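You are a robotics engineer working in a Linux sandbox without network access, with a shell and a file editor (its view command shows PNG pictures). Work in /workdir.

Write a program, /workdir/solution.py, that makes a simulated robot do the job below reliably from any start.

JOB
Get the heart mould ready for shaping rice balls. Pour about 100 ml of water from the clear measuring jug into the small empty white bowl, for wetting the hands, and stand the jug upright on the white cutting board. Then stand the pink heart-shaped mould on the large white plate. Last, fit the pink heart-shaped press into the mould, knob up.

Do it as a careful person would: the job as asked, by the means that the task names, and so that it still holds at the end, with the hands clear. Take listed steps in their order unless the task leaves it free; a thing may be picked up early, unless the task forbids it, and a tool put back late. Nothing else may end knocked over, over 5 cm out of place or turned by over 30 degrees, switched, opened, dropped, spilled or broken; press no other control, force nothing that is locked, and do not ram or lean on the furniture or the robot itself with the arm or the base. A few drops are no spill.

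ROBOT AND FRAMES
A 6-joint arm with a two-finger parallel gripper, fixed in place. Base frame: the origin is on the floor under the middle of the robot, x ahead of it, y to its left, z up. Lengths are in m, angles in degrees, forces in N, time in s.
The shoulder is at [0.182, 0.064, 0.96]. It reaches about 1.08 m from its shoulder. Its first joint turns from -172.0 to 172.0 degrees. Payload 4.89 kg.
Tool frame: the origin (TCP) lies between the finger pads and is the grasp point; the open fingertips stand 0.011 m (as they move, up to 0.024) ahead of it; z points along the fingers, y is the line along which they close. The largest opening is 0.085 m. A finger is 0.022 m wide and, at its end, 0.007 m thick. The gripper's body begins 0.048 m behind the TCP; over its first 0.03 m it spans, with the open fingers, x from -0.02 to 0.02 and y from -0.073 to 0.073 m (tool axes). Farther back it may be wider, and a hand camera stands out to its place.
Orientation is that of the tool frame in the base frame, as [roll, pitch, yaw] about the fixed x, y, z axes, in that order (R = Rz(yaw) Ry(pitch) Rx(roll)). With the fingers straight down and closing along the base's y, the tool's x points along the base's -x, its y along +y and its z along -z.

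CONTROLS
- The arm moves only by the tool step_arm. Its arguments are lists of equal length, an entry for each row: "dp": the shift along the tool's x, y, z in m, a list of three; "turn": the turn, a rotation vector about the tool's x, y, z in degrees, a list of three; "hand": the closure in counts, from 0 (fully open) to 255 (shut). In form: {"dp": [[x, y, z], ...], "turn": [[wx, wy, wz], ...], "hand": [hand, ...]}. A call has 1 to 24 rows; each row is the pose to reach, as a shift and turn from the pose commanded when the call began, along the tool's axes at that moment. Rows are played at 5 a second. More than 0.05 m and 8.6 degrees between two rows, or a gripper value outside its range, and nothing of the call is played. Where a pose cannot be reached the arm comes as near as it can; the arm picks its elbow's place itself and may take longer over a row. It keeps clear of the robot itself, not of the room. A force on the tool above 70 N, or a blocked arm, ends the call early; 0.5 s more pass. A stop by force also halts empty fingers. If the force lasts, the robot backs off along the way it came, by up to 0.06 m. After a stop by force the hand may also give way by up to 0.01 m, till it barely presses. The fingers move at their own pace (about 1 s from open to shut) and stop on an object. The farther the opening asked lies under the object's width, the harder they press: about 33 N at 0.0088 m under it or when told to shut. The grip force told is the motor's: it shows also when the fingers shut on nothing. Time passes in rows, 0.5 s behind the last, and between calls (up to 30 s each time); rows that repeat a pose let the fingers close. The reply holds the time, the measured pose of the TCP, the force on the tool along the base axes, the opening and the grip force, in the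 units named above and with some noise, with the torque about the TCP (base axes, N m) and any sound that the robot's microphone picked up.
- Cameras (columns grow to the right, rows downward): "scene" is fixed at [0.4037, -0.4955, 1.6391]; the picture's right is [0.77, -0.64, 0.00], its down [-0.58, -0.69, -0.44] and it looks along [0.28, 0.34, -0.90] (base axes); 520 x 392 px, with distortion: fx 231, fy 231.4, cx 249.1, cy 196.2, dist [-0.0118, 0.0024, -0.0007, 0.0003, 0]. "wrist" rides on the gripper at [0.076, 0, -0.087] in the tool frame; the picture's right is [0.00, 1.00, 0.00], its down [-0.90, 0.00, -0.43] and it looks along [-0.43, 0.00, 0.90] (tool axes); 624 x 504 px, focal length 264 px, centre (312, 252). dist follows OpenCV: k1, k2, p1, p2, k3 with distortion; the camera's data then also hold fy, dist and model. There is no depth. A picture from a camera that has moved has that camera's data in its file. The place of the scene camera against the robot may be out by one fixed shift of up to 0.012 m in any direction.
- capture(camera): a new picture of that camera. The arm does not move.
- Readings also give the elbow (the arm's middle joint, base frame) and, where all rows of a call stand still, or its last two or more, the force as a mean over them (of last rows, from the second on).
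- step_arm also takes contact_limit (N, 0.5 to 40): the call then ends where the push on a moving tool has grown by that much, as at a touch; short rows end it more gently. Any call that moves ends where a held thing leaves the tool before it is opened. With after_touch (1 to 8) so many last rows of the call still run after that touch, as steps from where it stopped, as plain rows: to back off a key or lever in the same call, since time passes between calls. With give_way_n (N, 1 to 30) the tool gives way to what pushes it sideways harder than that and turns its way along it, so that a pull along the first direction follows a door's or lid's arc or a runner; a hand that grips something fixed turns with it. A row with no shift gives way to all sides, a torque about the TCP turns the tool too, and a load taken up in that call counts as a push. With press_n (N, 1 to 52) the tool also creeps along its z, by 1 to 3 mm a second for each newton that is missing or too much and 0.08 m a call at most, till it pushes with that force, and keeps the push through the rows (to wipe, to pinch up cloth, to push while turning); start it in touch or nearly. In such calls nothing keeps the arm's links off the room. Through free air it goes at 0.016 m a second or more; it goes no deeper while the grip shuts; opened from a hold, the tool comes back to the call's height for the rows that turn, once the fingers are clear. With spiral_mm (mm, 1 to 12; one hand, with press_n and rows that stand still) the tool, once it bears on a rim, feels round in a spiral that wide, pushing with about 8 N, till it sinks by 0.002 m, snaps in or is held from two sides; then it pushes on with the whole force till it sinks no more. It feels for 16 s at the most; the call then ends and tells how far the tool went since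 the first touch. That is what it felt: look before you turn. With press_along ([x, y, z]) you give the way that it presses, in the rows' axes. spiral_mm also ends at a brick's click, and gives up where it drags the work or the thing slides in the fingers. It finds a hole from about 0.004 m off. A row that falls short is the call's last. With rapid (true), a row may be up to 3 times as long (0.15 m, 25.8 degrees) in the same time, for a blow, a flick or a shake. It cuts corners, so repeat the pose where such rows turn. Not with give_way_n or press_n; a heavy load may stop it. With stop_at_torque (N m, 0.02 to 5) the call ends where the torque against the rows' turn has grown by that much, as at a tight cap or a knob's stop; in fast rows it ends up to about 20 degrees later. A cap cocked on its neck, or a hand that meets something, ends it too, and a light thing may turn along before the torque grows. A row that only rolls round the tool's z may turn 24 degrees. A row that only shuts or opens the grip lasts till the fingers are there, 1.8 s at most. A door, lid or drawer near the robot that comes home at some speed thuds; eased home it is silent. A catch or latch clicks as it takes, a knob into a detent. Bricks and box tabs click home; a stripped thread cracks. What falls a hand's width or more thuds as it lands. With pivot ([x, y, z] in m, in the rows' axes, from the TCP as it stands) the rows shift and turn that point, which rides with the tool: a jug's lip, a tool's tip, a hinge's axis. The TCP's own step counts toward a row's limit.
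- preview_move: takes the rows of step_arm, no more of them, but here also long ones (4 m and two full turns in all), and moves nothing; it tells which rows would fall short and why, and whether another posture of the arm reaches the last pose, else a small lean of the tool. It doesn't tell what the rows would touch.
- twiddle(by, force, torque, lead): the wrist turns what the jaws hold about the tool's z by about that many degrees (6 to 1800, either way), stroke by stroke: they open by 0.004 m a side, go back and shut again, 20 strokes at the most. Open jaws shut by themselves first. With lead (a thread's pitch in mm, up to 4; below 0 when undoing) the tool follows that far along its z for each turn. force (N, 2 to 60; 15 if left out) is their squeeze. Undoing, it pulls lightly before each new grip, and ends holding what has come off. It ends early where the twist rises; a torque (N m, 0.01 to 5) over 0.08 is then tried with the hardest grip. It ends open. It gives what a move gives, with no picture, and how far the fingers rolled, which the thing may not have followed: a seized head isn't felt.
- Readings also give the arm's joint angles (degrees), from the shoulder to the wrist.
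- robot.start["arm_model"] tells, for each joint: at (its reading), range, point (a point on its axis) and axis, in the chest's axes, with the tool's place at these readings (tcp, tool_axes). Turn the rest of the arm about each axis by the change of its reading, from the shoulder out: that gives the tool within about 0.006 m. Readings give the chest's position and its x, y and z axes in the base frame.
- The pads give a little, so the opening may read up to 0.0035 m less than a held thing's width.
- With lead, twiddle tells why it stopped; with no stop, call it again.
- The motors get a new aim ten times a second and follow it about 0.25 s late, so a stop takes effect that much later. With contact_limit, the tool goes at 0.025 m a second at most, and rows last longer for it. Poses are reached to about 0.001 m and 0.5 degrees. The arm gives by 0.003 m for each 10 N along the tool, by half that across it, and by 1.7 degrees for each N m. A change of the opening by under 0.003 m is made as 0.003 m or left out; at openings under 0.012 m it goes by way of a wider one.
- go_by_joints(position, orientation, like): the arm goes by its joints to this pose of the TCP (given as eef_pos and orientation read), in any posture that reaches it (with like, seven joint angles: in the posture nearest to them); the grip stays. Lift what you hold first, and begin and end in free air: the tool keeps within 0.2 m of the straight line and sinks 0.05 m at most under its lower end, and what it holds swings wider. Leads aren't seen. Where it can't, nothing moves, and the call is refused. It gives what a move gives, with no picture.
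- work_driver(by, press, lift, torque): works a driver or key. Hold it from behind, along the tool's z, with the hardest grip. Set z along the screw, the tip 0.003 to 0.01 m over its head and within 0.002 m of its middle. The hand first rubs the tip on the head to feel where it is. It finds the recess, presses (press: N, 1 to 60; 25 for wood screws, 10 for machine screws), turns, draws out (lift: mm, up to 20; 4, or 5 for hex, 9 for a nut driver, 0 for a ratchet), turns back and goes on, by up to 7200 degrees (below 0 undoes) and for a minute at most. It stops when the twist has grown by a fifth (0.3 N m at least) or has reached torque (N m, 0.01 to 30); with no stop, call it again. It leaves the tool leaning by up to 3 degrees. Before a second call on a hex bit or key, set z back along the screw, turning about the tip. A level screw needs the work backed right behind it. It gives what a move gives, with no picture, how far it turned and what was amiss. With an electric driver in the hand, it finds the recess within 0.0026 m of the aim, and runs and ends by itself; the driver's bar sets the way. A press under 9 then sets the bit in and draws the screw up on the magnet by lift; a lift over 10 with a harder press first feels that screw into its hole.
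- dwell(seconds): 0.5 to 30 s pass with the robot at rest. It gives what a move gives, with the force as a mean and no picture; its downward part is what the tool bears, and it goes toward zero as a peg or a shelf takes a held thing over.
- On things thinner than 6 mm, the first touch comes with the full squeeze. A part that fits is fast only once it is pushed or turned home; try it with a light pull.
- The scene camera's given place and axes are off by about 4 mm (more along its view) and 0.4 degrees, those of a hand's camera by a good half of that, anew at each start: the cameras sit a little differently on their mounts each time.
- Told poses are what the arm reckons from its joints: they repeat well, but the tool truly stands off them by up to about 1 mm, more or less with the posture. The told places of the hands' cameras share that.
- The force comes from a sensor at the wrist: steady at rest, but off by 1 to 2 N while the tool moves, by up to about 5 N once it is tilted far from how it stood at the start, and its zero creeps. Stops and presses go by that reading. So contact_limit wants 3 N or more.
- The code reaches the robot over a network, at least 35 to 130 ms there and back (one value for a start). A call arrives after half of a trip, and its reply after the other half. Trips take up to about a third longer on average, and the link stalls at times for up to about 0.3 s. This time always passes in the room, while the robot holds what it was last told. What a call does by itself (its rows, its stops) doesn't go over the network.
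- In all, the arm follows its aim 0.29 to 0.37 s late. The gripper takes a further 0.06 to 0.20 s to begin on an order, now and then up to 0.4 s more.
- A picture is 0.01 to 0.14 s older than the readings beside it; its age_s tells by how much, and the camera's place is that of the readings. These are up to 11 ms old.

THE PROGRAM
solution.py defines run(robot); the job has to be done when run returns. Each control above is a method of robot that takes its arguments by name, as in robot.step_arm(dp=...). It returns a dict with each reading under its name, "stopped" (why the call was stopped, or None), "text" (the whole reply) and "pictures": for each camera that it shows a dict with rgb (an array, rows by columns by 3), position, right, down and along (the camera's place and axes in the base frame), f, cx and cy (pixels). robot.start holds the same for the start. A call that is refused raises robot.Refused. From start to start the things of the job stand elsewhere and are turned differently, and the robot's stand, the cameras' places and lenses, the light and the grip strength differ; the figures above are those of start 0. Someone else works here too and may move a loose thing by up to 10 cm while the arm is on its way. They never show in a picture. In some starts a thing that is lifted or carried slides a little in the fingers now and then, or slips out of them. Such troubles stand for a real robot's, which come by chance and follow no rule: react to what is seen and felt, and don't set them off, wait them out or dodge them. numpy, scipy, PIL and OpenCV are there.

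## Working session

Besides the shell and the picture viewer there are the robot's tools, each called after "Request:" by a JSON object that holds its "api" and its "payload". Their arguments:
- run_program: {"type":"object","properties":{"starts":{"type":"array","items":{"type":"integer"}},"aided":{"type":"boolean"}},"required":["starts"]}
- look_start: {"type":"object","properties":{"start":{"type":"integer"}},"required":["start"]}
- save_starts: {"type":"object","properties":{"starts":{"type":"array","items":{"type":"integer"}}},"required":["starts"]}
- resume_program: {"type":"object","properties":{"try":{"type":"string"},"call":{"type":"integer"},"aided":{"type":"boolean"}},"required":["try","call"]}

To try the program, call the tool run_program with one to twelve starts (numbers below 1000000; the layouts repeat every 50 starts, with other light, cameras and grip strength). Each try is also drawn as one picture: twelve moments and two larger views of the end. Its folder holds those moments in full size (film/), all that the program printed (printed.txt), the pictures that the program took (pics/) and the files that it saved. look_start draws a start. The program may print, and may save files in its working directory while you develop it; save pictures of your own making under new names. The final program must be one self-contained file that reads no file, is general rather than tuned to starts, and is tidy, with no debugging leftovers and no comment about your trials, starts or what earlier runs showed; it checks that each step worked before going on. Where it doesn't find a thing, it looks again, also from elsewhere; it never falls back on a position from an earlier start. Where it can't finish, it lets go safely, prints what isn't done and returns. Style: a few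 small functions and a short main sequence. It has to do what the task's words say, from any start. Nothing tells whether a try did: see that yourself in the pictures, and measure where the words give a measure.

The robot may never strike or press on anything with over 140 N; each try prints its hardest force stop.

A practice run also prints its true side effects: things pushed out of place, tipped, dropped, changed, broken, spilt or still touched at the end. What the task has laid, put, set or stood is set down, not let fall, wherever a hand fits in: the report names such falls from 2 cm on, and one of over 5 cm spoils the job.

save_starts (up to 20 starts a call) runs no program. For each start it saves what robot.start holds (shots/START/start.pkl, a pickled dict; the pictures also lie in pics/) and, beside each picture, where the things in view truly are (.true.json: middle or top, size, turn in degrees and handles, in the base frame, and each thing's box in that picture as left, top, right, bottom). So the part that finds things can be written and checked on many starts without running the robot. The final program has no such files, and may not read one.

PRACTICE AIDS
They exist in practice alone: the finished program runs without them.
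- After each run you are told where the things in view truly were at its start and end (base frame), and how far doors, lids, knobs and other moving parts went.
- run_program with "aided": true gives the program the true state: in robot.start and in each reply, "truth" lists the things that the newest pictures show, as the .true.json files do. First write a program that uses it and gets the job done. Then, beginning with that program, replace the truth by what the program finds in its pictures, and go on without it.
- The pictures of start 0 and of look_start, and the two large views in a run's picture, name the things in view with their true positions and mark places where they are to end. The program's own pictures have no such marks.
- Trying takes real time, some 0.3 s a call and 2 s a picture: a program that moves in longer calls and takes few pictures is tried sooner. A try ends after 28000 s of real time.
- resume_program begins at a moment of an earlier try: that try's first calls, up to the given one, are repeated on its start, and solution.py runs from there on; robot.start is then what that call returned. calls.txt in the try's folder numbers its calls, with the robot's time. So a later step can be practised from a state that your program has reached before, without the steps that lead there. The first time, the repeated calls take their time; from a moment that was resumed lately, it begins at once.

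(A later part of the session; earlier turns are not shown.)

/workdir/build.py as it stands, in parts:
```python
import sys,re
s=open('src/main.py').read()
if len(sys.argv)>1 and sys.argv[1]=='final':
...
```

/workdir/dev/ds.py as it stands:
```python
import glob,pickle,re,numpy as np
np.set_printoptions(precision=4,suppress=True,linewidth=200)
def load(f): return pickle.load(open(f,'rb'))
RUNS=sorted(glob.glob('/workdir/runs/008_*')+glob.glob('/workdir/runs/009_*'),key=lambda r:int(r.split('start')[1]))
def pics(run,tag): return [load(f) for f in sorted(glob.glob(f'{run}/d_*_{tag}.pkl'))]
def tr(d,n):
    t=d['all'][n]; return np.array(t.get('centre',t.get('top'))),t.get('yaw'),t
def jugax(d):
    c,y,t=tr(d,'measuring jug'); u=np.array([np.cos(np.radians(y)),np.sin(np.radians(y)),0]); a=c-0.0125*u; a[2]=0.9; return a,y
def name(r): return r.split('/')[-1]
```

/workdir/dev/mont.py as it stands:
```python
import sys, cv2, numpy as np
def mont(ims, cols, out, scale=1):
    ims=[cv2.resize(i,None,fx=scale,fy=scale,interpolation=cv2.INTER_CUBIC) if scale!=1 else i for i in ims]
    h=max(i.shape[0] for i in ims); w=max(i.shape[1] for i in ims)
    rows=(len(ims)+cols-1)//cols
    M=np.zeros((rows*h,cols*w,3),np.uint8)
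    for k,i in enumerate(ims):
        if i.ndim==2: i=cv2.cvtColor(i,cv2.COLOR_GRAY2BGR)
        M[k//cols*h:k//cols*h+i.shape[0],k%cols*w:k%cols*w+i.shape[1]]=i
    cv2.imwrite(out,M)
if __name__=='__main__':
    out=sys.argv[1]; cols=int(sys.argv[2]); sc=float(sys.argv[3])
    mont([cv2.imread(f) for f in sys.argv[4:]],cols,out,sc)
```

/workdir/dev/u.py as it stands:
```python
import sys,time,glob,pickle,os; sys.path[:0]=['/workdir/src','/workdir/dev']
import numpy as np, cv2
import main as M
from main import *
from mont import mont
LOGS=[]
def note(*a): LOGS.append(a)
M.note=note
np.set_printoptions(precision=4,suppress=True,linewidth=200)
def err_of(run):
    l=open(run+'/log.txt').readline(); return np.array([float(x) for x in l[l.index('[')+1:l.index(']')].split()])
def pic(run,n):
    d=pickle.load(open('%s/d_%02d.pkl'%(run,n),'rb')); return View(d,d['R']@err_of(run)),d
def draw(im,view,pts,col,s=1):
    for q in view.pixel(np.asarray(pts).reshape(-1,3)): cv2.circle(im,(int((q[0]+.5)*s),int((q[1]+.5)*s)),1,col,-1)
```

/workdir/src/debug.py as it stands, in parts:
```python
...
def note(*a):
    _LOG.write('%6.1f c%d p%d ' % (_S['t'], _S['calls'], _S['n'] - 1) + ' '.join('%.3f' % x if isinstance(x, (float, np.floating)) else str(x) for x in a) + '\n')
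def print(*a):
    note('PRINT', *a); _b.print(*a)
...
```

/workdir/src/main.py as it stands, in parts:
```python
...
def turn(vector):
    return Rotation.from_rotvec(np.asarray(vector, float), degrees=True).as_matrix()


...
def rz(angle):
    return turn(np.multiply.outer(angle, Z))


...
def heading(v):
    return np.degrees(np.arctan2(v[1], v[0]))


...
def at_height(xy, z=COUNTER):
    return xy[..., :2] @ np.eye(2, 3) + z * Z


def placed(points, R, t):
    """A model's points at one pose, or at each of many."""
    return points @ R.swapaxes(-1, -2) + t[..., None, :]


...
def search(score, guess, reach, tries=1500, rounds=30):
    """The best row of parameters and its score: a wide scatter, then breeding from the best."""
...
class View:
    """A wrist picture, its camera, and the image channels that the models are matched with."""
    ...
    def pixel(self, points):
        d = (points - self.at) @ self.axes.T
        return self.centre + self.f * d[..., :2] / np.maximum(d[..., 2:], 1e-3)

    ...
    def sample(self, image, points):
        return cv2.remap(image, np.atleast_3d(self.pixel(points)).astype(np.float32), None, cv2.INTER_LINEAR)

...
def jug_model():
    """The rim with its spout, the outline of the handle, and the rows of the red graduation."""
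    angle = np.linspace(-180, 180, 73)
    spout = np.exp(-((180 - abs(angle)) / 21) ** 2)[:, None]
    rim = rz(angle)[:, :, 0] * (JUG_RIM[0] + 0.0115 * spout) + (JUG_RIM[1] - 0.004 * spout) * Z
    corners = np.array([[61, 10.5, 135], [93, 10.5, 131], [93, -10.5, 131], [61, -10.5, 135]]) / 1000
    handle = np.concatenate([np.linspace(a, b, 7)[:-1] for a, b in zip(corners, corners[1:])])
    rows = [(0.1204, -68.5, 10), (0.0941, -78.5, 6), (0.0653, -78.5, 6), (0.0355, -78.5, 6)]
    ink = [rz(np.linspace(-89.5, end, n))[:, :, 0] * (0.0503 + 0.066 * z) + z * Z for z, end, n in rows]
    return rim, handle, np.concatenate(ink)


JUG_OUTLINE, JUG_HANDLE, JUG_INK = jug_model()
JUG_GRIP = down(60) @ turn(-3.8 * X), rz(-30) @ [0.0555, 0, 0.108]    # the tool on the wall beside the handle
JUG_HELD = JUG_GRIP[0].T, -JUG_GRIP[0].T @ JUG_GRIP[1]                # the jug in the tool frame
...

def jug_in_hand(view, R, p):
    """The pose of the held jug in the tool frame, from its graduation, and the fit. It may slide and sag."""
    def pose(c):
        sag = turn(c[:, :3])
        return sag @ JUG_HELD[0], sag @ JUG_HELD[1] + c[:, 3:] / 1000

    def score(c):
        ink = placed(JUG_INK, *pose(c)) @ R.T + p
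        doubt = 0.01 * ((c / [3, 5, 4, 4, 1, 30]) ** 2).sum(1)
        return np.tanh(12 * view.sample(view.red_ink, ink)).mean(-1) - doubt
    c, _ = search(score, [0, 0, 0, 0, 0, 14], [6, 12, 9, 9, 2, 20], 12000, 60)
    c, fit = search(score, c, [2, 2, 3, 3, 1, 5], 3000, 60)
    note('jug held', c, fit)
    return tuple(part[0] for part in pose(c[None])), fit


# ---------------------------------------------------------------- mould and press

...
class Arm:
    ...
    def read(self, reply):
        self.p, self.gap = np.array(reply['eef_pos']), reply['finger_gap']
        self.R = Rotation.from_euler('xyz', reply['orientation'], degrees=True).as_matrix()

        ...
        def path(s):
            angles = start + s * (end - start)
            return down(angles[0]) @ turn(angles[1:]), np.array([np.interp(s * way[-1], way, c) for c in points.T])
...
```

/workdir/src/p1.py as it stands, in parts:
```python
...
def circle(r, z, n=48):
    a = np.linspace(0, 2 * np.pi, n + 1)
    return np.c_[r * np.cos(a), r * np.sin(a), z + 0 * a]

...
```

```bash
cd /workdir && for s in 5 11 18 55; do echo == $s; grep -E "jug |gap|POURED|level|true tilt|set down|board|bowl water" runs/018_start$s/log.txt | sed 's/  */ /g' | awk '/true tilt/{t=$NF; next} {printf "%s%s\n",$0,(t?" TRUE " t:""); t=""}' | python -c "
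import sys,re
for l in sys.stdin: print(re.sub(r'(\.\d\d)\d+',r'\1',l.rstrip()) if 'held' in l else l.rstrip())" | cut -d' ' -f2,4- ; done; python - <<'E'
import sys; sys.path.insert(0,'/workdir/dev')
from u import *
ims=[pic('runs/018_start5',n)[1]['rgb'][...,::-1] for n in (4,5,6,9,14,20)]
mont(ims,3,'/tmp/o.png')
E
```

```text
== 5
7.2 p2 board [ 0.7645 0.0791 91.9062] 1.000
15.5 p3 jug [ 0.4118 -0.2379 -103.4069] 0.515
19.2 p4 jug [ 0.4122 -0.2377 -104.5039] 0.372
23.1 p5 jug [ 0.4123 -0.2372 -103.5567] 0.201
25.5 p5 gap 0.004
28.0 p5 level [ 0.4128 -0.2379 0.0295 0.0503] 0.411
30.8 p6 jug held [-0.16 0.23 0.49 1.07 0.04 -0.94] 0.69
30.8 p6 bowl water [ 0.3939 -0.0246 0.007 ] 0.112
30.8 p6 POURED 0.000 tilt 0 water 185.130
36.5 p7 jug held [ 0.11 1.61 2.04 -1.24 0.18 7.37] 0.91 TRUE 56
40.5 p8 jug held [ 0.13 1.65 2.00 -1.40 0.28 7.85] 0.84 TRUE 70
42.0 p9 jug held [-0.43 0.66 0.68 0.93 -0.05 -0.40] 0.84 TRUE 70
49.8 p10 jug held [-0.23 0.37 -2.22 -1.33 -0.33 -0.98] 0.69
49.8 p10 bowl water [ 0.3951 -0.025 0.0232] 0.625
49.8 p10 POURED 60.527 tilt 68.806 water 195.656
55.5 p11 jug held [ 1.25 1.22 -0.98 -5.14 -0.05 8.21] 0.87 TRUE 60
59.4 p12 jug held [ 1.25 1.23 -1.07 -5.23 -0.00 8.39] 0.81 TRUE 72
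61.0 p13 jug held [ 1.22 1.25 -1.08 -5.24 0.00 8.42] 0.81 TRUE 73
68.7 p14 jug held [ 1.59 1.26 -1.04 -5.10 -0.05 8.35 ] 0.70
68.7 p14 bowl water [ 0.3952 -0.0254 0.0277] 0.479
68.7 p14 POURED 87.015 tilt 72.622 water 183.671
74.6 p15 jug held [ 1.46 1.19 -1.10 -5.02 0.02 8.20] 0.87 TRUE 60
78.6 p16 jug held [ 1.39 1.14 -1.20 -4.96 0.01 7.87] 0.81 TRUE 74
80.1 p17 jug held [ 1.41 1.16 -1.20 -5.06 0.03 8.13 ] 0.81 TRUE 73
88.0 p18 jug held [-0.16 0.74 -3.78 -2.97 -0.63 -1.21] 0.72
88.0 p18 bowl water [ 0.3949 -0.025 0.0307] 0.471
88.0 p18 POURED 105.804 tilt 73.961 water 190.476
92.8 p19 board [ 0.7672 0.0796 91.688 ] 0.971
98.4 p19 set down [ 0.0004 -0.0003 0.0026]
103.0 p20 jug [ 0.7686 0.0797 -59.4447] 0.355
== 11
8.8 p2 board [ 0.8165 0.1283 90.7509] 0.996
17.6 p3 jug [ 0.4496 -0.2983 -104.5662] 0.587
21.4 p4 jug [ 0.4495 -0.2987 -104.5544] 0.505
25.4 p5 jug [ 0.4503 -0.2977 -103.472 ] 0.207
27.6 p5 gap 0.004
30.1 p5 level [ 0.4504 -0.2982 0.0323 0.0507] 0.435
33.6 p6 jug held [-0.30 0.16 -0.15 0.32 -0.19 -1.25] 0.67
33.6 p6 bowl water [0.4986 0.0584 0.007 ] 0.117
33.6 p6 POURED 0.000 tilt 0 water 205.011
39.5 p7 jug held [ 1.23 0.58 -0.18 -3.56 0.06 7.93] 0.92 TRUE 55
43.5 p8 jug held [ 1.25 0.64 -0.37 -3.60 0.02 7.64] 0.84 TRUE 67
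45.1 p9 jug held [ 1.12 0.69 -0.57 -3.59 0.07 7.46] 0.83 TRUE 67
53.2 p10 jug held [ 0.80 3.96 -1.23 -6.08 -0.08 10.48] 0.70
53.2 p10 bowl water [0.4997 0.0578 0.021 ] 0.675
53.2 p10 POURED 48.809 tilt 66.999 water 203.820
59.1 p11 jug held [ 1.14 2.14 -1.19 -5.06 -0.10 11.85] 0.88 TRUE 60
63.0 p12 jug held [ 0.94 2.21 -1.23 -4.98 -0.12 11.74] 0.82 TRUE 71
64.6 p13 jug held [ 0.92 2.23 -1.17 -5.00 -0.15 11.93] 0.81 TRUE 71
72.6 p14 jug held [ 0.01 0.49 -3.76 -3.04 -0.61 10.15] 0.57
72.6 p14 bowl water [0.4994 0.0579 0.0303] 0.549
72.6 p14 POURED 102.998 tilt 71.777 water 207.818
76.9 p15 board [ 0.8137 0.1295 91.3461] 0.944
82.5 p15 set down [-0.0002 -0.0004 0.0025]
87.2 p16 jug [ 0.814 0.1303 -60.3809] 0.411
== 18
8.1 p2 board [ 0.8163 0.0808 90.6912] 1.000
16.2 p3 jug [ 0.5179 -0.2791 138.7929] 0.700
22.8 p4 jug [ 0.5156 -0.2787 138.633 ] 0.593
26.8 p5 jug [ 0.5155 -0.2786 138.1769] 0.203
28.9 p5 gap 0.004
31.5 p5 level [ 0.5183 -0.279 0.0358 0.0495] 0.301
35.7 p6 jug held [-0.03 0.39 -2.94 -2.71 -0.42 -0.58] 0.59
35.7 p6 bowl water [ 0.5069 -0.0402 0.007 ] 0.102
35.7 p6 POURED 0.000 tilt 0 water 230.815
41.5 p7 jug held [ 0.78 2.75 -1.21 -5.39 -0.09 12.16] 0.88 TRUE 51
45.5 p8 jug held [ 0.78 2.72 -1.32 -5.37 -0.10 12.01] 0.78 TRUE 65
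47.0 p9 jug held [ 0.78 2.71 -1.31 -5.44 -0.08 12.20] 0.77 TRUE 65
55.1 p10 jug held [-0.54 2.25 -3.90 -3.76 -0.49 3.54] 0.60
55.1 p10 bowl water [ 0.5073 -0.0412 0.0099] 0.522
55.1 p10 POURED 8.615 tilt 64.907 water 189.430
60.8 p11 jug held [ 1.39 0.55 -1.18 -4.56 -0.06 18.15] 0.79 TRUE 57
64.8 p12 jug held [ 1.35 0.53 -1.25 -4.57 -0.08 18.09] 0.68 TRUE 68
66.3 p13 jug held [ 1.30 0.52 -1.21 -4.52 -0.12 18.01] 0.68 TRUE 68
74.3 p14 jug held [ 0.18 0.62 -3.66 -3.16 -0.51 15.70] 0.47
74.3 p14 bowl water [ 0.5083 -0.0412 0.0212] 0.625
74.3 p14 POURED 50.060 tilt 68.415 water 189.490
80.3 p15 jug held [ 1.08 0.54 -1.28 -4.44 -0.14 29.97] 0.70 TRUE 60
84.3 p16 jug held [ 0.26 0.72 -1.60 -4.74 -0.08 30.19 ] 0.56 TRUE 72
85.9 p17 jug held [ 0.14 0.75 -1.54 -4.69 -0.10 30.17] 0.56 TRUE 73
93.7 p18 jug held [ 0.14 0.70 -3.47 -3.21 -0.54 21.58] 0.42
93.7 p18 bowl water [ 0.5077 -0.0407 0.0307] 0.456
93.7 p18 POURED 105.592 tilt 73.290 water 196.083
98.4 p19 board [ 0.8164 0.0801 91.7685] 1.000
103.9 p19 set down [ 0.0001 -0.0002 0.0013]
108.5 p20 jug [ 0.8176 0.0809 -60.6496] 0.471
== 55
7.5 p2 board [ 0.7614 0.0807 91.7599] 1.000
16.1 p3 jug [ 0.4113 -0.2382 -103.8376] 0.661
19.8 p4 jug [ 0.4121 -0.2384 -104.6038] 0.480
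23.7 p5 jug [ 0.4124 -0.2382 -103.7109] 0.210
25.9 p5 gap 0.004
28.4 p5 level [ 0.4118 -0.2382 0.0326 0.0504] 0.426
31.0 p6 jug held [-0.14 0.69 -0.90 -0.28 -0.26 -1.19] 0.61
31.0 p6 bowl water [ 0.3934 -0.0248 0.007 ] 0.125
31.0 p6 POURED 0.000 tilt 0 water 207.067
36.5 p7 jug held [ 0.42 2.05 0.35 -3.13 0.10 8.12] 0.90 TRUE 54
40.4 p8 jug held [ 1.70 1.05 2.34 -1.35 0.23 7.36] 0.87 TRUE 68
42.0 p9 jug held [ 1.70 1.11 2.18 -1.55 0.40 7.79] 0.87 TRUE 66
50.0 p10 jug held [-0.01 0.57 -3.95 -2.94 -0.54 4.29 ] 0.56
50.0 p10 bowl water [ 0.3941 -0.0252 0.0196] 0.632
50.0 p10 POURED 42.328 tilt 66.832 water 199.395
55.9 p11 jug held [ 1.53 0.86 -1.15 -4.46 -0.01 14.03] 0.89 TRUE 60
59.8 p12 jug held [ 1.48 0.95 -1.03 -4.71 -0.07 14.94] 0.77 TRUE 71
61.3 p13 jug held [ 1.45 0.81 -1.23 -4.66 -0.03 14.36] 0.77 TRUE 72
69.1 p14 jug held [ 0.03 0.57 -4.03 -2.76 -0.54 3.91] 0.56
69.1 p14 bowl water [ 0.3939 -0.0251 0.03 ] 0.532
69.1 p14 POURED 100.922 tilt 72.235 water 201.318
73.7 p15 board [ 0.7656 0.079 91.9487] 0.991
79.3 p15 set down [-0. -0.0002 0.003 ]
83.6 p16 jug [ 0.7664 0.0807 -59.1641] 0.418
```

View /tmp/o.png

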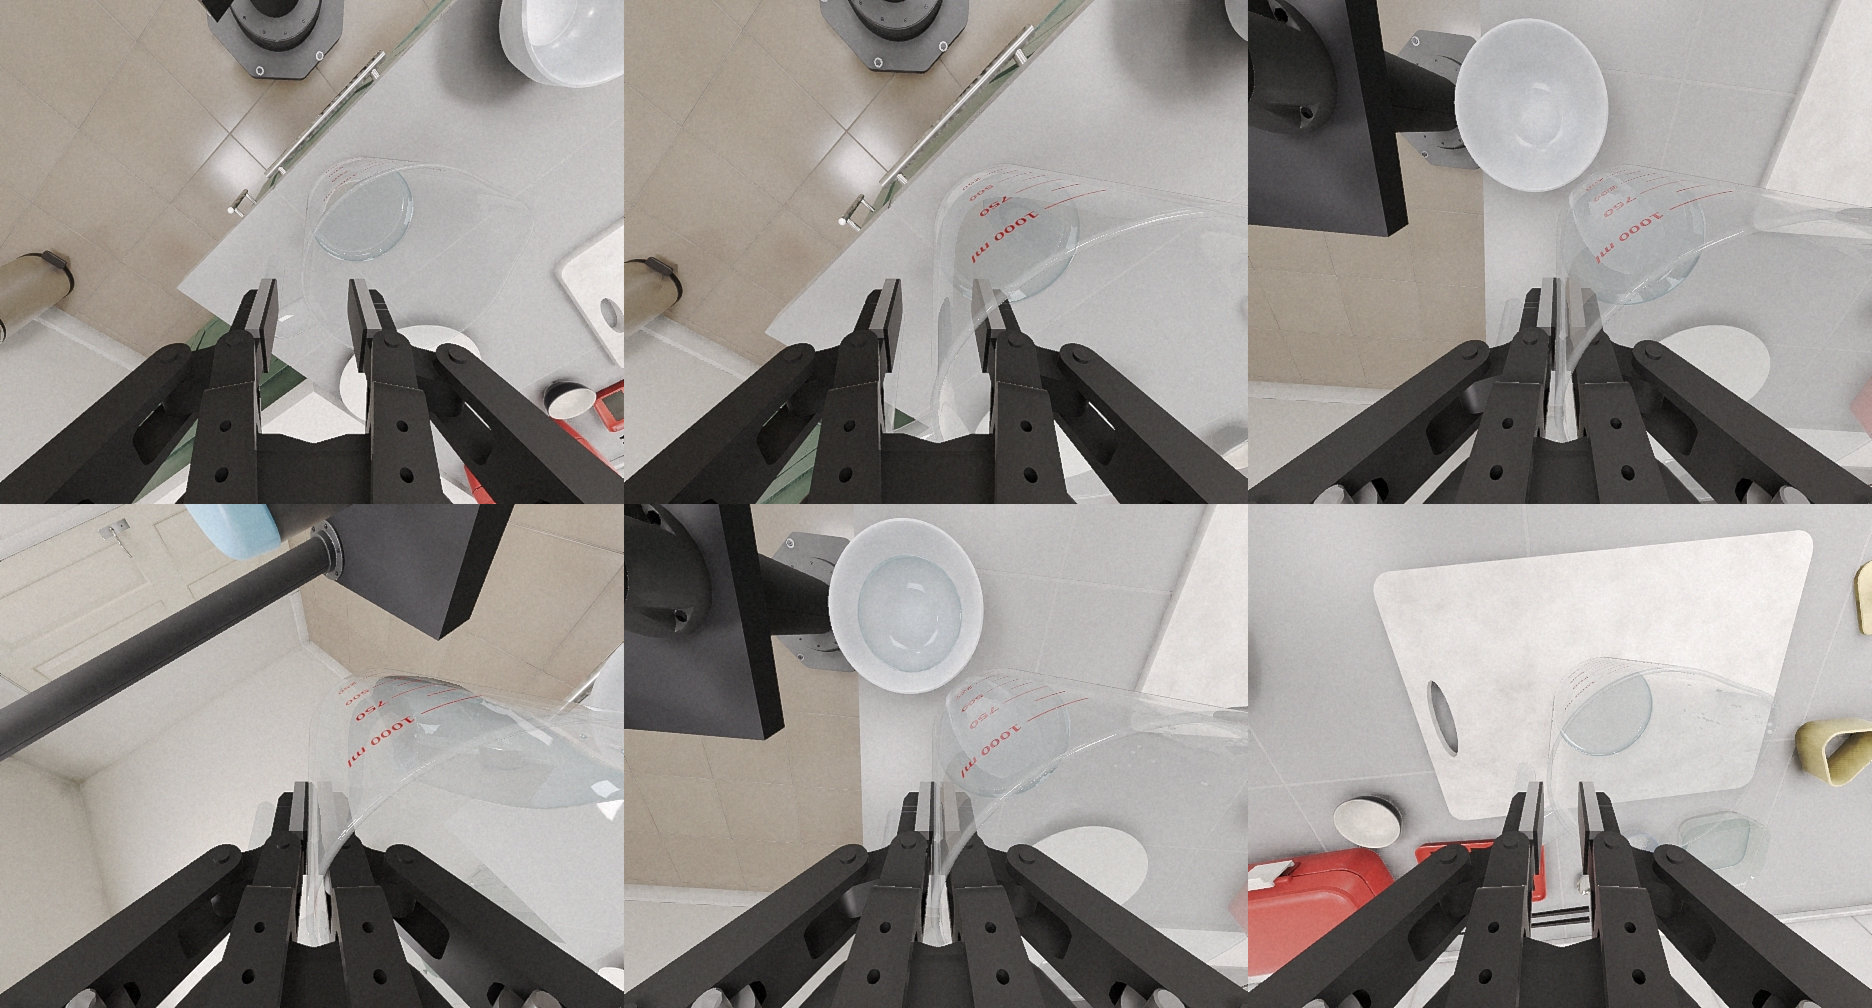

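```bash
cd /workdir && cat > dev/slides.py <<'E'
import sys; sys.path.insert(0,'/workdir/dev')
from u import *
def true_in_hand(d):
    t=d['all']['measuring jug']
    h=1000*JUG_GRIP[0]@(d['R'].T@(np.array(t['handles'][0])-d['tcp']))+1000*JUG_GRIP[1]; c=1000*JUG_GRIP[0]@(d['R'].T@(np.array(t['centre'])-d['tcp']))+1000*JUG_GRIP[1]
    return h,c,t['tilt']-np.degrees(np.arccos((d['R']@JUG_HELD[0])[2,2]))
if __name__=='__main__':
  for r in sorted(sum((glob.glob('runs/%s_*'%a) for a in sys.argv[1:]),[])):
    out='';last=None
    for l in open(r+'/log.txt'):
        if ' gap 0.00' in l: out+=' G@%s'%l.split()[0]; last=None
        if 'jug held' in l:
            n=int(l.split()[2][1:]); d=pickle.load(open('%s/d_%02d.pkl'%(r,n),'rb'))
            h,c,dt=true_in_hand(d); k=np.r_[h,c]
            if last is None or abs(k-last).max()>1.6: out+=' | %s%s h%s c%s dt%.1f'%(l.split()[0],'T' if d['R'][2,2]>-.9 else '',h.round().astype(int),c.round().astype(int),dt); last=k
        if 'set down' in l and out and 'END' not in out[-12:]: out+=' END@%s'%l.split()[0]
        if 'stand_mould' in l: break
    print(r[5:],out)
E
python dev/slides.py 018; cat > /tmp/a.py <<'E'
import sys; sys.path.insert(0,'/workdir/dev')
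from u import *
ims=[]
for s,n in ((5,5),(11,5),(18,5),(55,5),(5,6),(11,6)):
    v,d=pic('runs/018_start%d'%s,n); t=d['all']['measuring jug']
    y=t['yaw']; foot=at_height(np.array(t['centre']))-0.0125*rz(y)[:,0]; Rj=rz(y)
    if n==6: Rj=d['R']@JUG_HELD[0]; foot=d['tcp']+d['R']@JUG_HELD[1]
    A,Zz=np.meshgrid(np.linspace(-60,-120,601),np.linspace(0.14,0.0,561))
    P=np.dstack([np.cos(np.radians(A))*(0.0503+0.066*Zz),np.sin(np.radians(A))*(0.0503+0.066*Zz),Zz])@Rj.T+foot
    im=v.sample(d['rgb'][...,::-1].copy(),P)
    for a in range(0,601,100): im[:8,a]=0; im[::40,a]=0
    for z in range(0,561,40): im[z,:8]=0; im[z,::20]=0
    ims.append(im)
mont(ims,3,'/tmp/o.png')
E
python /tmp/a.py
```

```text
018_start11  G@27.6 | 33.6 h[96  0 80] c[15  0 72] dt0.5 | 39.5T h[95  4 79] c[15  1 71] dt0.9 | 53.2 h[95  6 74] c[15  0 69] dt1.5 | 59.1T h[95  6 74] c[15  1 67] dt-0.1 | 72.6 h[94  6 68] c[15  1 60] dt1.2 END@82.5
018_start18  G@28.9 | 35.7 h[96  5 79] c[16  1 71] dt0.4 | 41.5T h[95  6 73] c[14  0 68] dt-0.7 | 60.8T h[95  7 69] c[15  1 61] dt0.6 | 74.3 h[94  7 62] c[14  1 54] dt0.6 | 80.3T h[95  7 58] c[14  2 50] dt0.2 END@103.9
018_start5  G@25.5 | 30.8 h[95 -2 81] c[15 -1 72] dt0.7 | 49.8 h[95  3 80] c[15  0 73] dt0.1 | 55.5T h[95  6 79] c[15  1 72] dt0.3 END@98.4
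018_start55  G@25.9 | 31.0 h[95  0 80] c[15  0 72] dt1.2 | 50.0 h[95  6 74] c[15  0 66] dt0.3 END@79.3
```

View /tmp/o.png

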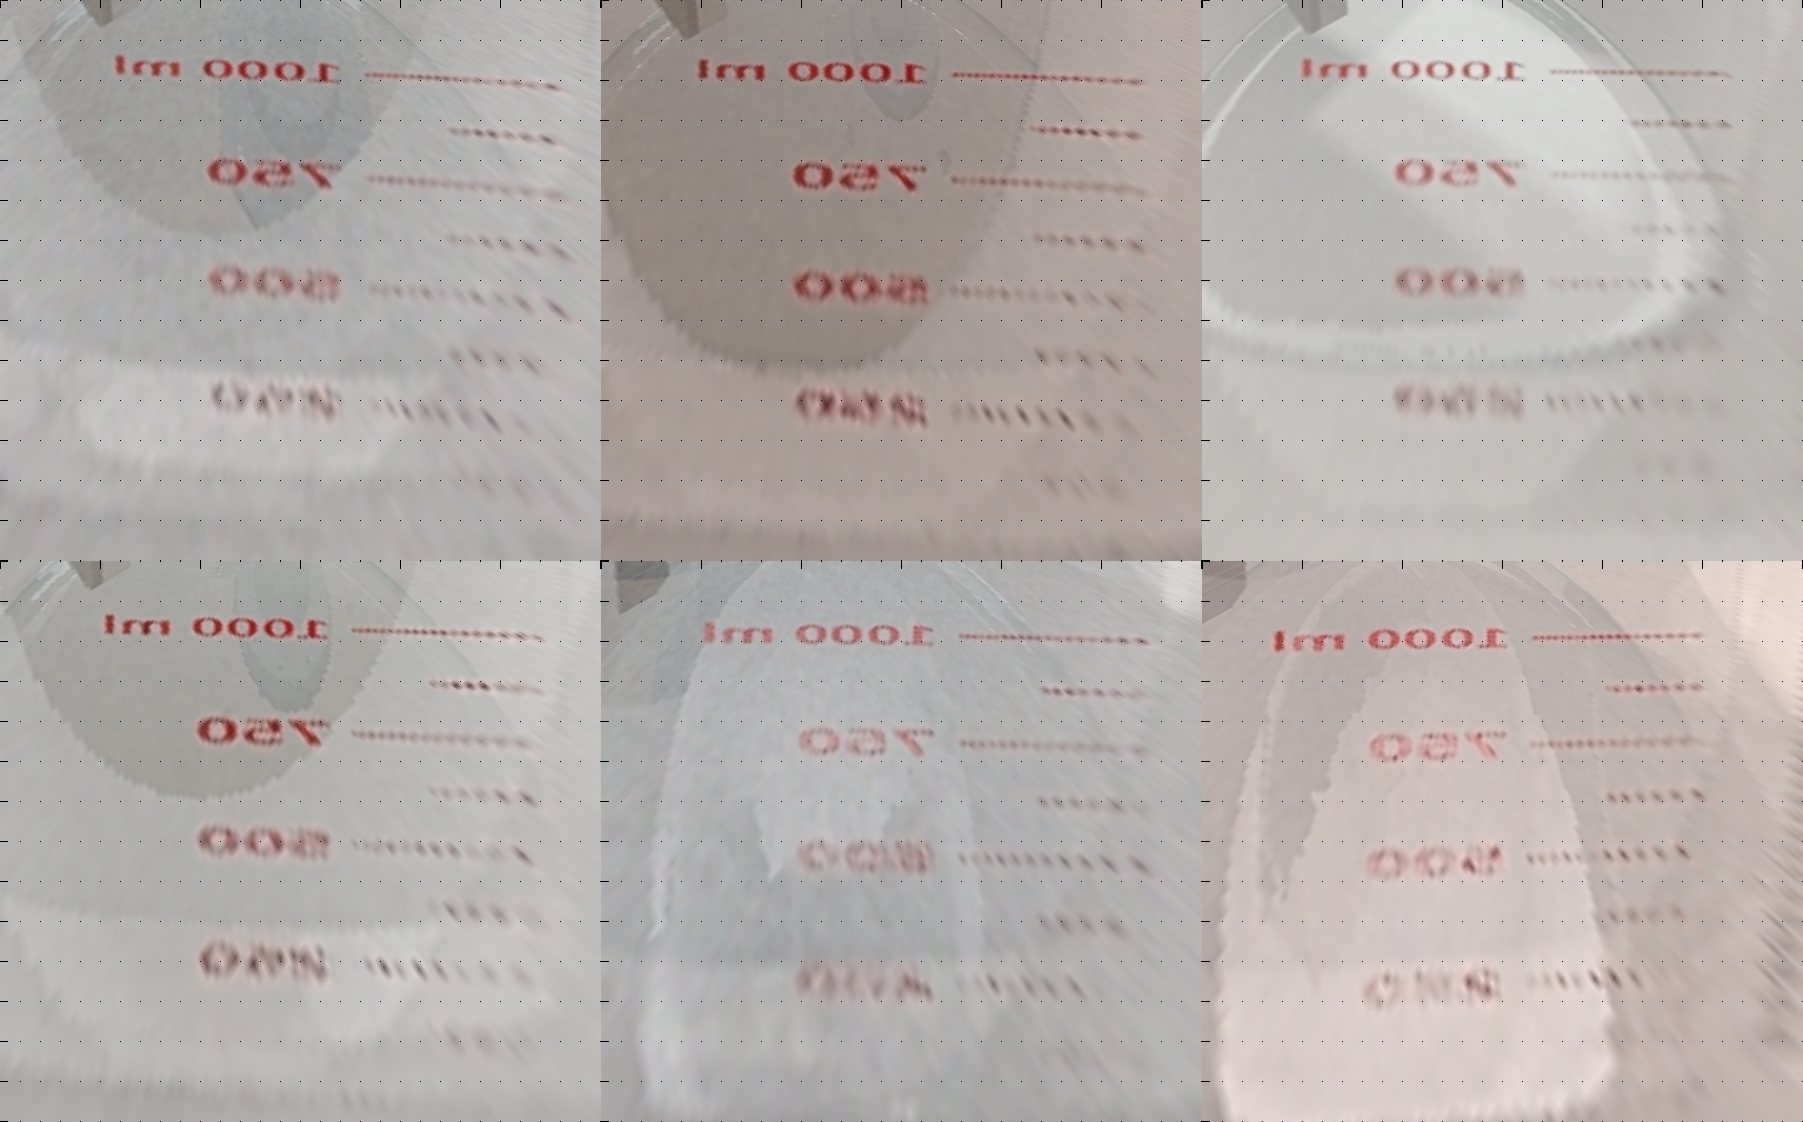

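```bash
cd /workdir && cat > /tmp/a.py <<'E'
import sys; sys.path.insert(0,'/workdir/dev')
from u import *
from ds import load
from scipy.optimize import minimize
OFF=load('/workdir/dev/off.pkl')
P=[]
for s in (5,11,18,55):
    r='runs/018_start%d'%s
    for n in (3,4,5): P.append(pic(r,n))
    P.append(pic(r,len(glob.glob(r+'/d_*'))-1))
for r in list(OFF)[:14]:
    for f in glob.glob(r+'/d_*_jug[23].pkl'): d=load(f); P.append((View(d,d['R']@OFF[r]),d))
D=[]
for v,d in P:
    t=d['all']['measuring jug']; y=t['yaw']; c=np.array(t['centre'])
    D.append([v,np.r_[(c-0.0147*rz(y)[:,0])[:2],y],t['foot_top_z'][0],np.zeros(3)])
def ink(q):
    z=q[:7]; a0,a1,a2,a3,a4,a5,r0,r1=q[7:]
    rows=[(z[0],a0,a2,12)]+[(z[k],a1,a2,7) for k in (2,4,6)]+[(z[k],a3,a5,6) for k in (0,2,4,6)]+[(z[k],a4,a5,4) for k in (1,3,5)]
    return np.concatenate([rz(np.linspace(a,b,n))[:,:,0]*(r0+r1*h)+h*Z for h,a,b,n in rows])
def sc(v,I,c,z): return np.tanh(12*v.sample(v.red_ink,placed(I,rz(c[:,2]),at_height(c,z)))).mean(-1)
q=np.array([.1204,.1075,.0941,.08,.0653,.0505,.0355,-68.5,-78,-90,-93.5,-102,-110.5,0.0503,0.066])
for it in range(4):
    I=ink(q)
    for e in D:
        v,c,z,_=e
        e[3],f=search(lambda u: sc(v,I,c+u,z)-0.02*((u/[0.001,0.001,0.7])**2).sum(1),np.zeros(3),[0.003,0.003,3],500,12)
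    def tot(Q): return np.array([np.mean([sc(v,I,(c+u)[None],z)[0] for v,c,z,u in D]) for I in map(ink,Q)])
    w=np.r_[[0.001]*7,[0.0]*6,0.0005,0.004]
    def par(x):
        qq=q+np.r_[x[:7]*0.001,[x[7]]*6,x[8]*0.001,x[9]*0.01]; return qq
    res=minimize(lambda x:-tot([par(x)])[0],np.zeros(10),method='Powell',options=dict(xtol=0.05,ftol=1e-3,maxfev=400)); q=par(res.x)
    print(q,-res.fun,np.mean([e[3] for e in D],0),np.std([e[3] for e in D],0))
ims=[]
for k in (2,6,10,14,22,24):
    v,c,z,u=D[k]; c=c+u
    A,Zz=np.meshgrid(np.linspace(-60,-120,601),np.linspace(0.14,0.02,481)); rr=q[13]+q[14]*Zz
    im=v.sample(P[k][1]['rgb'][...,::-1].copy(),np.dstack([np.cos(np.radians(A))*rr,np.sin(np.radians(A))*rr,Zz])@rz(c[2]).T+at_height(c,z))
    for p in ink(q): cv2.circle(im,(int((-60-heading(p))*10),int((0.14-p[2])*4000)),1,(0,160,0),-1)
    ims.append(im)
mont(ims,3,'/tmp/o.png')
E
OMP_NUM_THREADS=1 python /tmp/a.py
```

```text
[   0.1202    0.1075    0.0937    0.0788    0.0654   -0.0006    0.0347  -68.6297  -78.1297  -90.1297  -93.6297 -102.1297 -110.6297    0.0502    0.0663] 0.17911947 [ 0.0001  0.     -0.0303] [0.0005 0.0003 0.0974]
[   0.1202    0.1075    0.0937    0.0788    0.0654   -0.0008    0.0347  -68.6297  -78.1297  -90.1297  -93.6297 -102.1297 -110.6297    0.0502    0.0663] 0.18014918 [ 0.0001  0.     -0.0301] [0.0005 0.0003 0.1136]
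[   0.1202    0.1075    0.0937    0.0788    0.0654   -0.0008    0.0347  -68.6298  -78.1298  -90.1298  -93.6298 -102.1298 -110.6298    0.0502    0.0663] 0.18028043 [ 0.0001  0.     -0.0273] [0.0005 0.0003 0.1124]
[   0.1202    0.1075    0.0937    0.0788    0.0654   -0.0008    0.0347  -68.6298  -78.1298  -90.1298  -93.6298 -102.1298 -110.6298    0.0502    0.0663] 0.18023084 [ 0.0001  0.     -0.0266] [0.0005 0.0003 0.1083]
```

View /tmp/o.png

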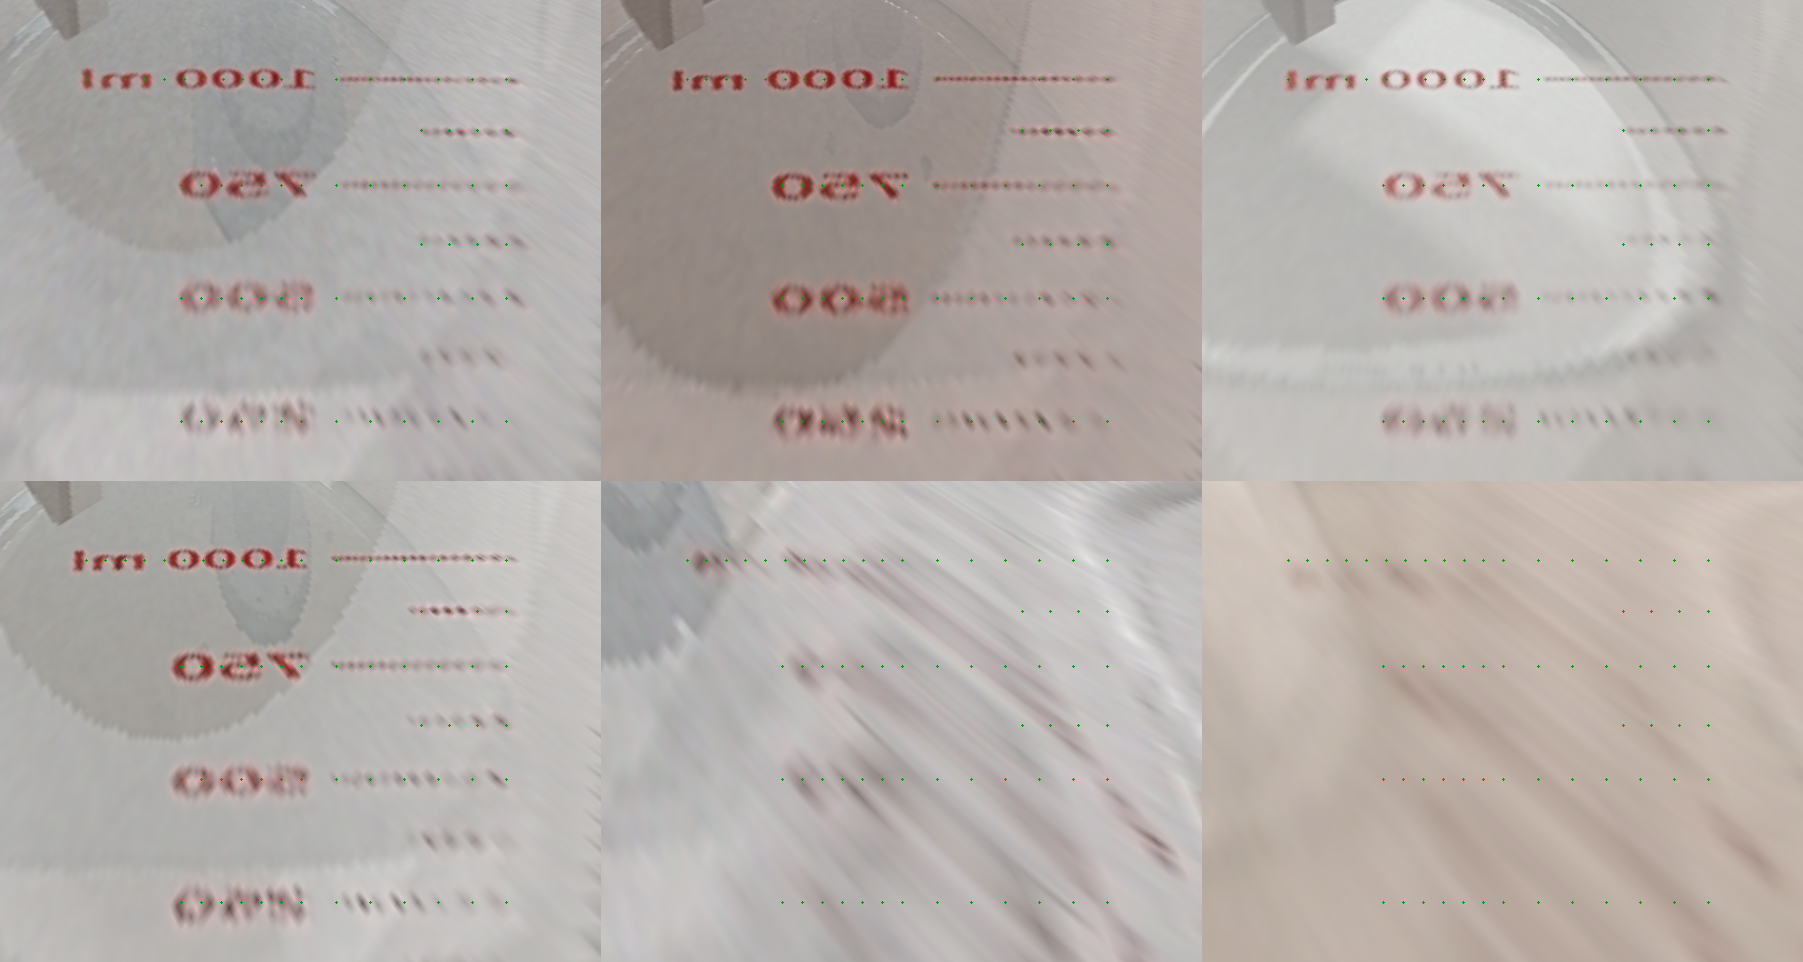

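```bash
cd /workdir && python - <<'E'
s=open('src/main.py').read()
def rep(a,b):
    global s
    assert s.count(a)==1,(s.count(a),a); s=s.replace(a,b)
i=s.index("    rows = [(0.1204"); j=s.index("JUG_OUTLINE, JUG_HANDLE, JUG_INK =")
s=s[:i]+'''    heights = np.array([0.1202, 0.0937, 0.0653, 0.0352])

    def marks(heights, start, end, count):
        return np.concatenate([rz(np.linspace(start, end, count))[:, :, 0] * (0.0502 + 0.066 * z) + z * Z for z in heights])
    numbers = np.r_[marks(heights[:1], -68, -75, 5), marks(heights, -78, -90.7, 8)]
    return rim, handle, numbers, np.r_[marks(heights[:3], -93.7, -111, 7), marks([0.1073, 0.0797], -102, -111, 4)]


'''+s[j:]
rep("JUG_OUTLINE, JUG_HANDLE, JUG_INK =","JUG_OUTLINE, JUG_HANDLE, JUG_INK, JUG_LINES =")
rep("the rows of the red graduation.","the red numbers and lines of the graduation.")
i=s.index("def jug_in_hand"); j=s.index("# ---------------------------------------------------------------- mould and press")
s=s[:i]+'''def jug_in_hand(view, R, p):
    """The pose of the held jug in the tool frame, from its graduation, and the fit. It may slide and swivel."""
    def pose(c):
        swivel = turn(c[:, :2] @ [X, Y])
        return swivel @ JUG_HELD[0] @ rz(c[:, 2]), swivel @ JUG_HELD[1] + c[:, 3:] / 1000

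    def score(c):
        ink = placed(np.r_[JUG_INK, JUG_LINES], *pose(c)) @ R.T + p
        doubt = 0.01 * ((c / [0.7, 3, 4, 1, 0.7, 30]) ** 2).sum(1)
        return np.tanh(12 * view.sample(view.red_ink, ink)).mean(-1) - doubt
    c, _ = search(score, [0, 0, 0, 0, 0, 18], [1, 8, 8, 1, 1, 24], 10000)
    c, fit = search(score, c, [1, 2, 2, 1, 1, 3], 2000, 50)
    note('jug held', c, fit)
    return tuple(part[0] for part in pose(c[None])), fit


'''+s[j:]
open('src/main.py','w').write(s)
E
cat > dev/jh4.py <<'E'
from slides import *
E=[]
for r in sorted(sum((glob.glob('runs/%s_*'%a) for a in sys.argv[1:]),[])):
    for l in open(r+'/log.txt'):
        if 'jug held' in l:
            n=int(l.split()[2][1:]); v,d=pic(r,n); t0=time.time()
            (Rh,ph),fit=jug_in_hand(v,d['R'],d['tcp']); t=d['all']['measuring jug']
            Rj=d['R']@Rh; e=np.degrees(np.arccos(Rj[2,2]))-t['tilt']
            dc=1000*(Rh@[0.0147,0,0.0722]+ph-d['R'].T@(np.array(t['centre'])-d['tcp']))
            dh=1000*(Rh@[0.095,0,0.080]+ph-d['R'].T@(np.array(t['handles'][0])-d['tcp']))
            E.append(np.r_[e if t['tilt']>30 else np.nan,dc,dh,fit])
            if '_start18' in r or fit<0.3: print(r[5:],n,LOGS[-1][1].round(1),'fit %.2f e %.1f'%(fit,e),dc.round(1))
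E=np.array(E); print(np.nanmean(E,0),np.nanstd(E,0),np.nanmax(abs(E),0),E[:,-1].min(),time.time()-t0)
E
OMP_NUM_THREADS=1 python dev/jh4.py 018
```

```text
018_start18 6 [ 0.3  0.1  3.4 -0.3 -0.4  1.5] fit 0.41 e -0.1 [0.  0.4 0.4]
018_start18 7 [-0.   1.9  4.3 -0.6 -0.5  6.3] fit 0.60 e -0.3 [-0.4  0.   2.4]
018_start18 8 [-0.1  2.1  4.4 -0.9 -0.4  6.3] fit 0.56 e -0.3 [0.4 0.  1.8]
018_start18 9 [-0.1  2.1  4.3 -0.8 -0.4  6.3] fit 0.56 e -0.6 [ 0.1 -0.2  1.6]
018_start18 10 [ 0.1  2.1  4.5 -0.6 -0.5  5.6] fit 0.42 e 0.3 [-0.2 -0.3  0.2]
018_start18 11 [ 0.2  0.3  4.1 -0.1 -0.3 13. ] fit 0.53 e -0.5 [-0.1  0.8  2.1]
018_start18 12 [ 0.2  0.4  4.1 -0.1 -0.3 13. ] fit 0.49 e -0.2 [0.4 0.6 2.4]
018_start18 13 [ 0.2  0.4  4.2 -0.3 -0.3 13. ] fit 0.48 e -0.2 [-0.1  0.3  2.4]
018_start18 14 [ 0.1  0.6  4.2 -0.2 -0.3 18.6] fit 0.30 e -0.3 [-0.5 -0.   0.6]
018_start18 15 [ 0.   0.6  4.2 -0.4 -0.3 24.8] fit 0.45 e -0.5 [ 0.3 -0.1  2.7]
018_start18 16 [-0.2  0.3  4.  -0.2 -0.2 24.9] fit 0.37 e 0.6 [ 0.2 -0.3  3.2]
018_start18 17 [-0.2  0.3  4.  -0.2 -0.3 24.6] fit 0.37 e 0.4 [-0.3  0.1  3. ]
018_start18 18 [ 0.1  0.6  4.5 -0.5 -0.4 24.2] fit 0.25 e -0.2 [0.3 0.6 1.3]
[-0.2256  0.0252  0.3608  0.5423 -0.1326  0.5477  0.3587  0.5349] [0.3621 0.3267 0.3864 1.3637 0.6777 0.4032 1.3455 0.1099] [0.8626 0.8564 1.1838 3.152  1.549  1.804  3.2877 0.663 ] 0.24924198083071467 0.09695172309875488
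```

```bash
cd /workdir && grep -A32 "STEP fit_press" runs/017_start18/log.txt | head -36 | cut -c1-190; echo; sed -n '/STEP fit_press/,$p' runs/016_start9/log.txt | cut -c1-170; echo;  sed -n '/STEP fit_press/,$p' runs/017_start26/log.txt | cut -c1-170 | head -14
```

```text
 136.2 c72 p21 STEP fit_press
 138.1 c74 p22 heart mould [ 0.8227 -0.3545  0.906 ] 21.870 0.999
 138.1 c74 p22 mould floor 0.001
 143.9 c76 p23 heart press [0.594 0.477 0.9  ] -151.312 0.998
 147.8 c79 p24 in place 0.869
 150.7 c81 p25 in place 0.814
 153.0 c82 p25 gap 0.027
 154.6 c83 p25 route [ 0.7091 -0.4184  0.7731 -0.4532] 0.036
 164.2 c86 p26 press held [-14.8766  -1.0302  -5.4571   1.2942   0.0866   0.9538] 0.806
 164.2 c86 p26 heart mould [ 0.8226 -0.3551  0.906 ] 21.942 1.000
 166.4 c87 p26   ! out of reach, approached as far as the arm can: row 2 (row 2: joint 3 at its end (1 is at the shoulder); short by 0.007 m and 2.0 degrees)
 166.4 c87 p26 PRINT fit_press: the arm fell short
 169.1 c89 p26 route [ 0.7653 -0.46    0.515  -0.2922] 0.016
 177.5 c92 p26   stopped stopped in row 11: the force on the tool changed b [0.5122, -0.2905, 0.9702] [0.4, -0.6, 1.4] 0.026
 177.5 c92 p26 set down [-0.0004 -0.0001  0.0098]
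 181.1 c94 p26 STEP fit_press
 186.0 c97 p27 heart mould [ 0.8194 -0.3618  0.906 ] 21.574 1.000
 186.0 c97 p27 mould floor 0.005
 190.0 c99 p28 heart press [ 0.5123 -0.2887  0.9   ] 102.301 1.000
 193.6 c102 p29 in place 0.806
 196.5 c104 p30 in place 0.861
 198.8 c105 p30 gap 0.026
 200.3 c106 p30 route [ 0.7491 -0.4569  0.778  -0.4489] 0.036
 204.6 c108 p31 press held [ 3.3989 -0.5729 -0.5084  0.1009  0.1012 -0.3034] 0.810
 204.6 c108 p31 heart mould [ 0.8196 -0.3615  0.906 ] 21.585 1.000
 213.9 c111 p31   stopped stopped in row 13: the force on the tool changed b [0.8188, -0.3608, 0.9666] [0.2, -0.6, 1.4] 0.026
 213.9 c111 p31 inserted [ 0.0001  0.0006 -0.0001]
 221.6 c116 p32 heart mould [ 0.8194 -0.3617  0.906 ] 21.400 1.000
 221.6 c116 p32 mould floor 0.217
 221.6 c116 p32 knob [-0.0007  0.0014] 1.265
 221.6 c116 p32 PRINT Done, with about 105 ml in the bowl.

 136.4 c77 p24 STEP fit_press
 138.0 c79 p25 heart mould [ 0.7956 -0.2874  0.906 ] -68.285 0.997
 138.0 c79 p25 mould floor 0.004
 143.9 c81 p26 heart press [0.5563 0.5003 0.9   ] -26.000 0.983
 147.9 c84 p27 in place 0.836
 150.7 c86 p28 in place 0.851
 152.9 c87 p28 gap 0.026
 154.4 c88 p28 route [ 0.6846 -0.3569  0.8    -0.4278] 0.036
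 157.4 c89 p28   stopped stopped in row 11: the held thing left the tool; t [0.6002, 0.2002, 0.9986] [-0.9, 0.2, -0.5] 0.000
 157.4 c89 p28 PRINT fit_press: what was held slipped
 162.3 c92 p28 STEP fit_press
 168.0 c95 p29 heart mould [ 0.7955 -0.2874  0.906 ] -68.087 0.996
 168.0 c95 p29 mould floor 0.002
 173.1 c97 p30 heart press [0.5897 0.2401 0.9   ] -17.353 0.448
 173.1 c97 p30 heart mould [0.5928 0.2462 0.9   ] -16.642 0.363
 173.1 c97 p30 lying [0.6158 0.2404 0.9125] 24.629 0.593
 175.5 c99 p31 heart press [0.5901 0.2401 0.9   ] -16.761 0.987
 177.4 c101 p32 heart press [0.5898 0.2405 0.9   ] -16.478 0.826
 181.0 c104 p33 in place 0.944
 183.9 c106 p34 in place 0.827
 185.9 c107 p34 gap 0.027
 187.4 c108 p34 route [ 0.6859 -0.3647  0.8    -0.42  ] 0.036
 195.1 c111 p35 press held [ 5.0921  0.5038 -3.2168 -1.6828 -0.1004  1.2783] 0.623
 195.1 c111 p35 heart mould [ 0.7964 -0.2871  0.906 ] -68.150 0.965
 200.1 c113 p35   stopped stopped in row 10: the force on the tool changed b [0.7941, -0.2866, 1.0023] [0.0, 0.2, 0.6] 0.026
 200.1 c113 p35 inserted [-0.0002 -0.0002  0.0341]
 203.0 c116 p36 press held [10.9745 -0.6613 -4.9841 -0.0135 -0.0405 -0.5618] 0.688
 203.0 c116 p36 heart mould [ 0.7964 -0.2874  0.906 ] -68.307 0.994
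 212.1 c119 p36   stopped stopped in row 13: the force on the tool changed b [0.7942, -0.289, 0.9664] [0.2, 0.2, 0.0] 0.026
 212.1 c119 p36 inserted [-0.0002 -0.      0.0002]
 219.5 c124 p37 heart mould [ 0.7932 -0.291   0.906 ] -67.441 0.998
 219.5 c124 p37 mould floor 0.224
 219.5 c124 p37 knob [0.0021 0.0013] 1.154
 219.5 c124 p37 PRINT Done, with about 113 ml in the bowl.

 135.7 c73 p21 STEP fit_press
 137.2 c75 p22 heart mould [ 0.7959 -0.3703  0.906 ] 21.332 1.000
 137.2 c75 p22 mould floor 0.008
 144.2 c78 p23 heart press [0.3979 0.3839 0.9   ] 122.456 0.967
 147.9 c81 p24 in place -0.048
 147.9 c81 p24 PRINT fit_press: it has moved, or something is in the way
 152.9 c84 p24 STEP fit_press
 159.0 c87 p25 heart mould [ 0.7965 -0.3702  0.906 ] 21.057 0.998
 159.0 c87 p25 mould floor 0.008
 166.1 c90 p26 heart press [0.4435 0.3168 0.9   ] 107.874 0.861
 167.9 c92 p27 heart press [0.4435 0.3161 0.9   ] 107.853 0.972
 172.1 c95 p28 in place 0.783
 174.9 c97 p29 in place 0.684
 176.9 c98 p29 gap 0.026
```

```bash
cd /workdir && cat > /tmp/a.py <<'E'
import sys; sys.path.insert(0,'/workdir/dev')
from u import *
ims=[];ims2=[]
for r,n in (('016_start9',30),('016_start9',31),('016_start9',32),('016_start9',26),('017_start26',26),('017_start26',27)):
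    v,d=pic('runs/'+r,n); c=np.array(d['all']['heart rice press']['centre']); u,w=v.pixel(c).astype(int)
    sl=np.s_[max(w-50,0):max(w-50,0)+100,u-50:u+50]
    ims.append(d['rgb'][sl][...,::-1]); ims2.append((v.pink[sl]*1500).clip(0,255).astype(np.uint8))
mont(ims+ims2,6,'/tmp/o.png',3)
E
python /tmp/a.py
```

```text
(no output)
```

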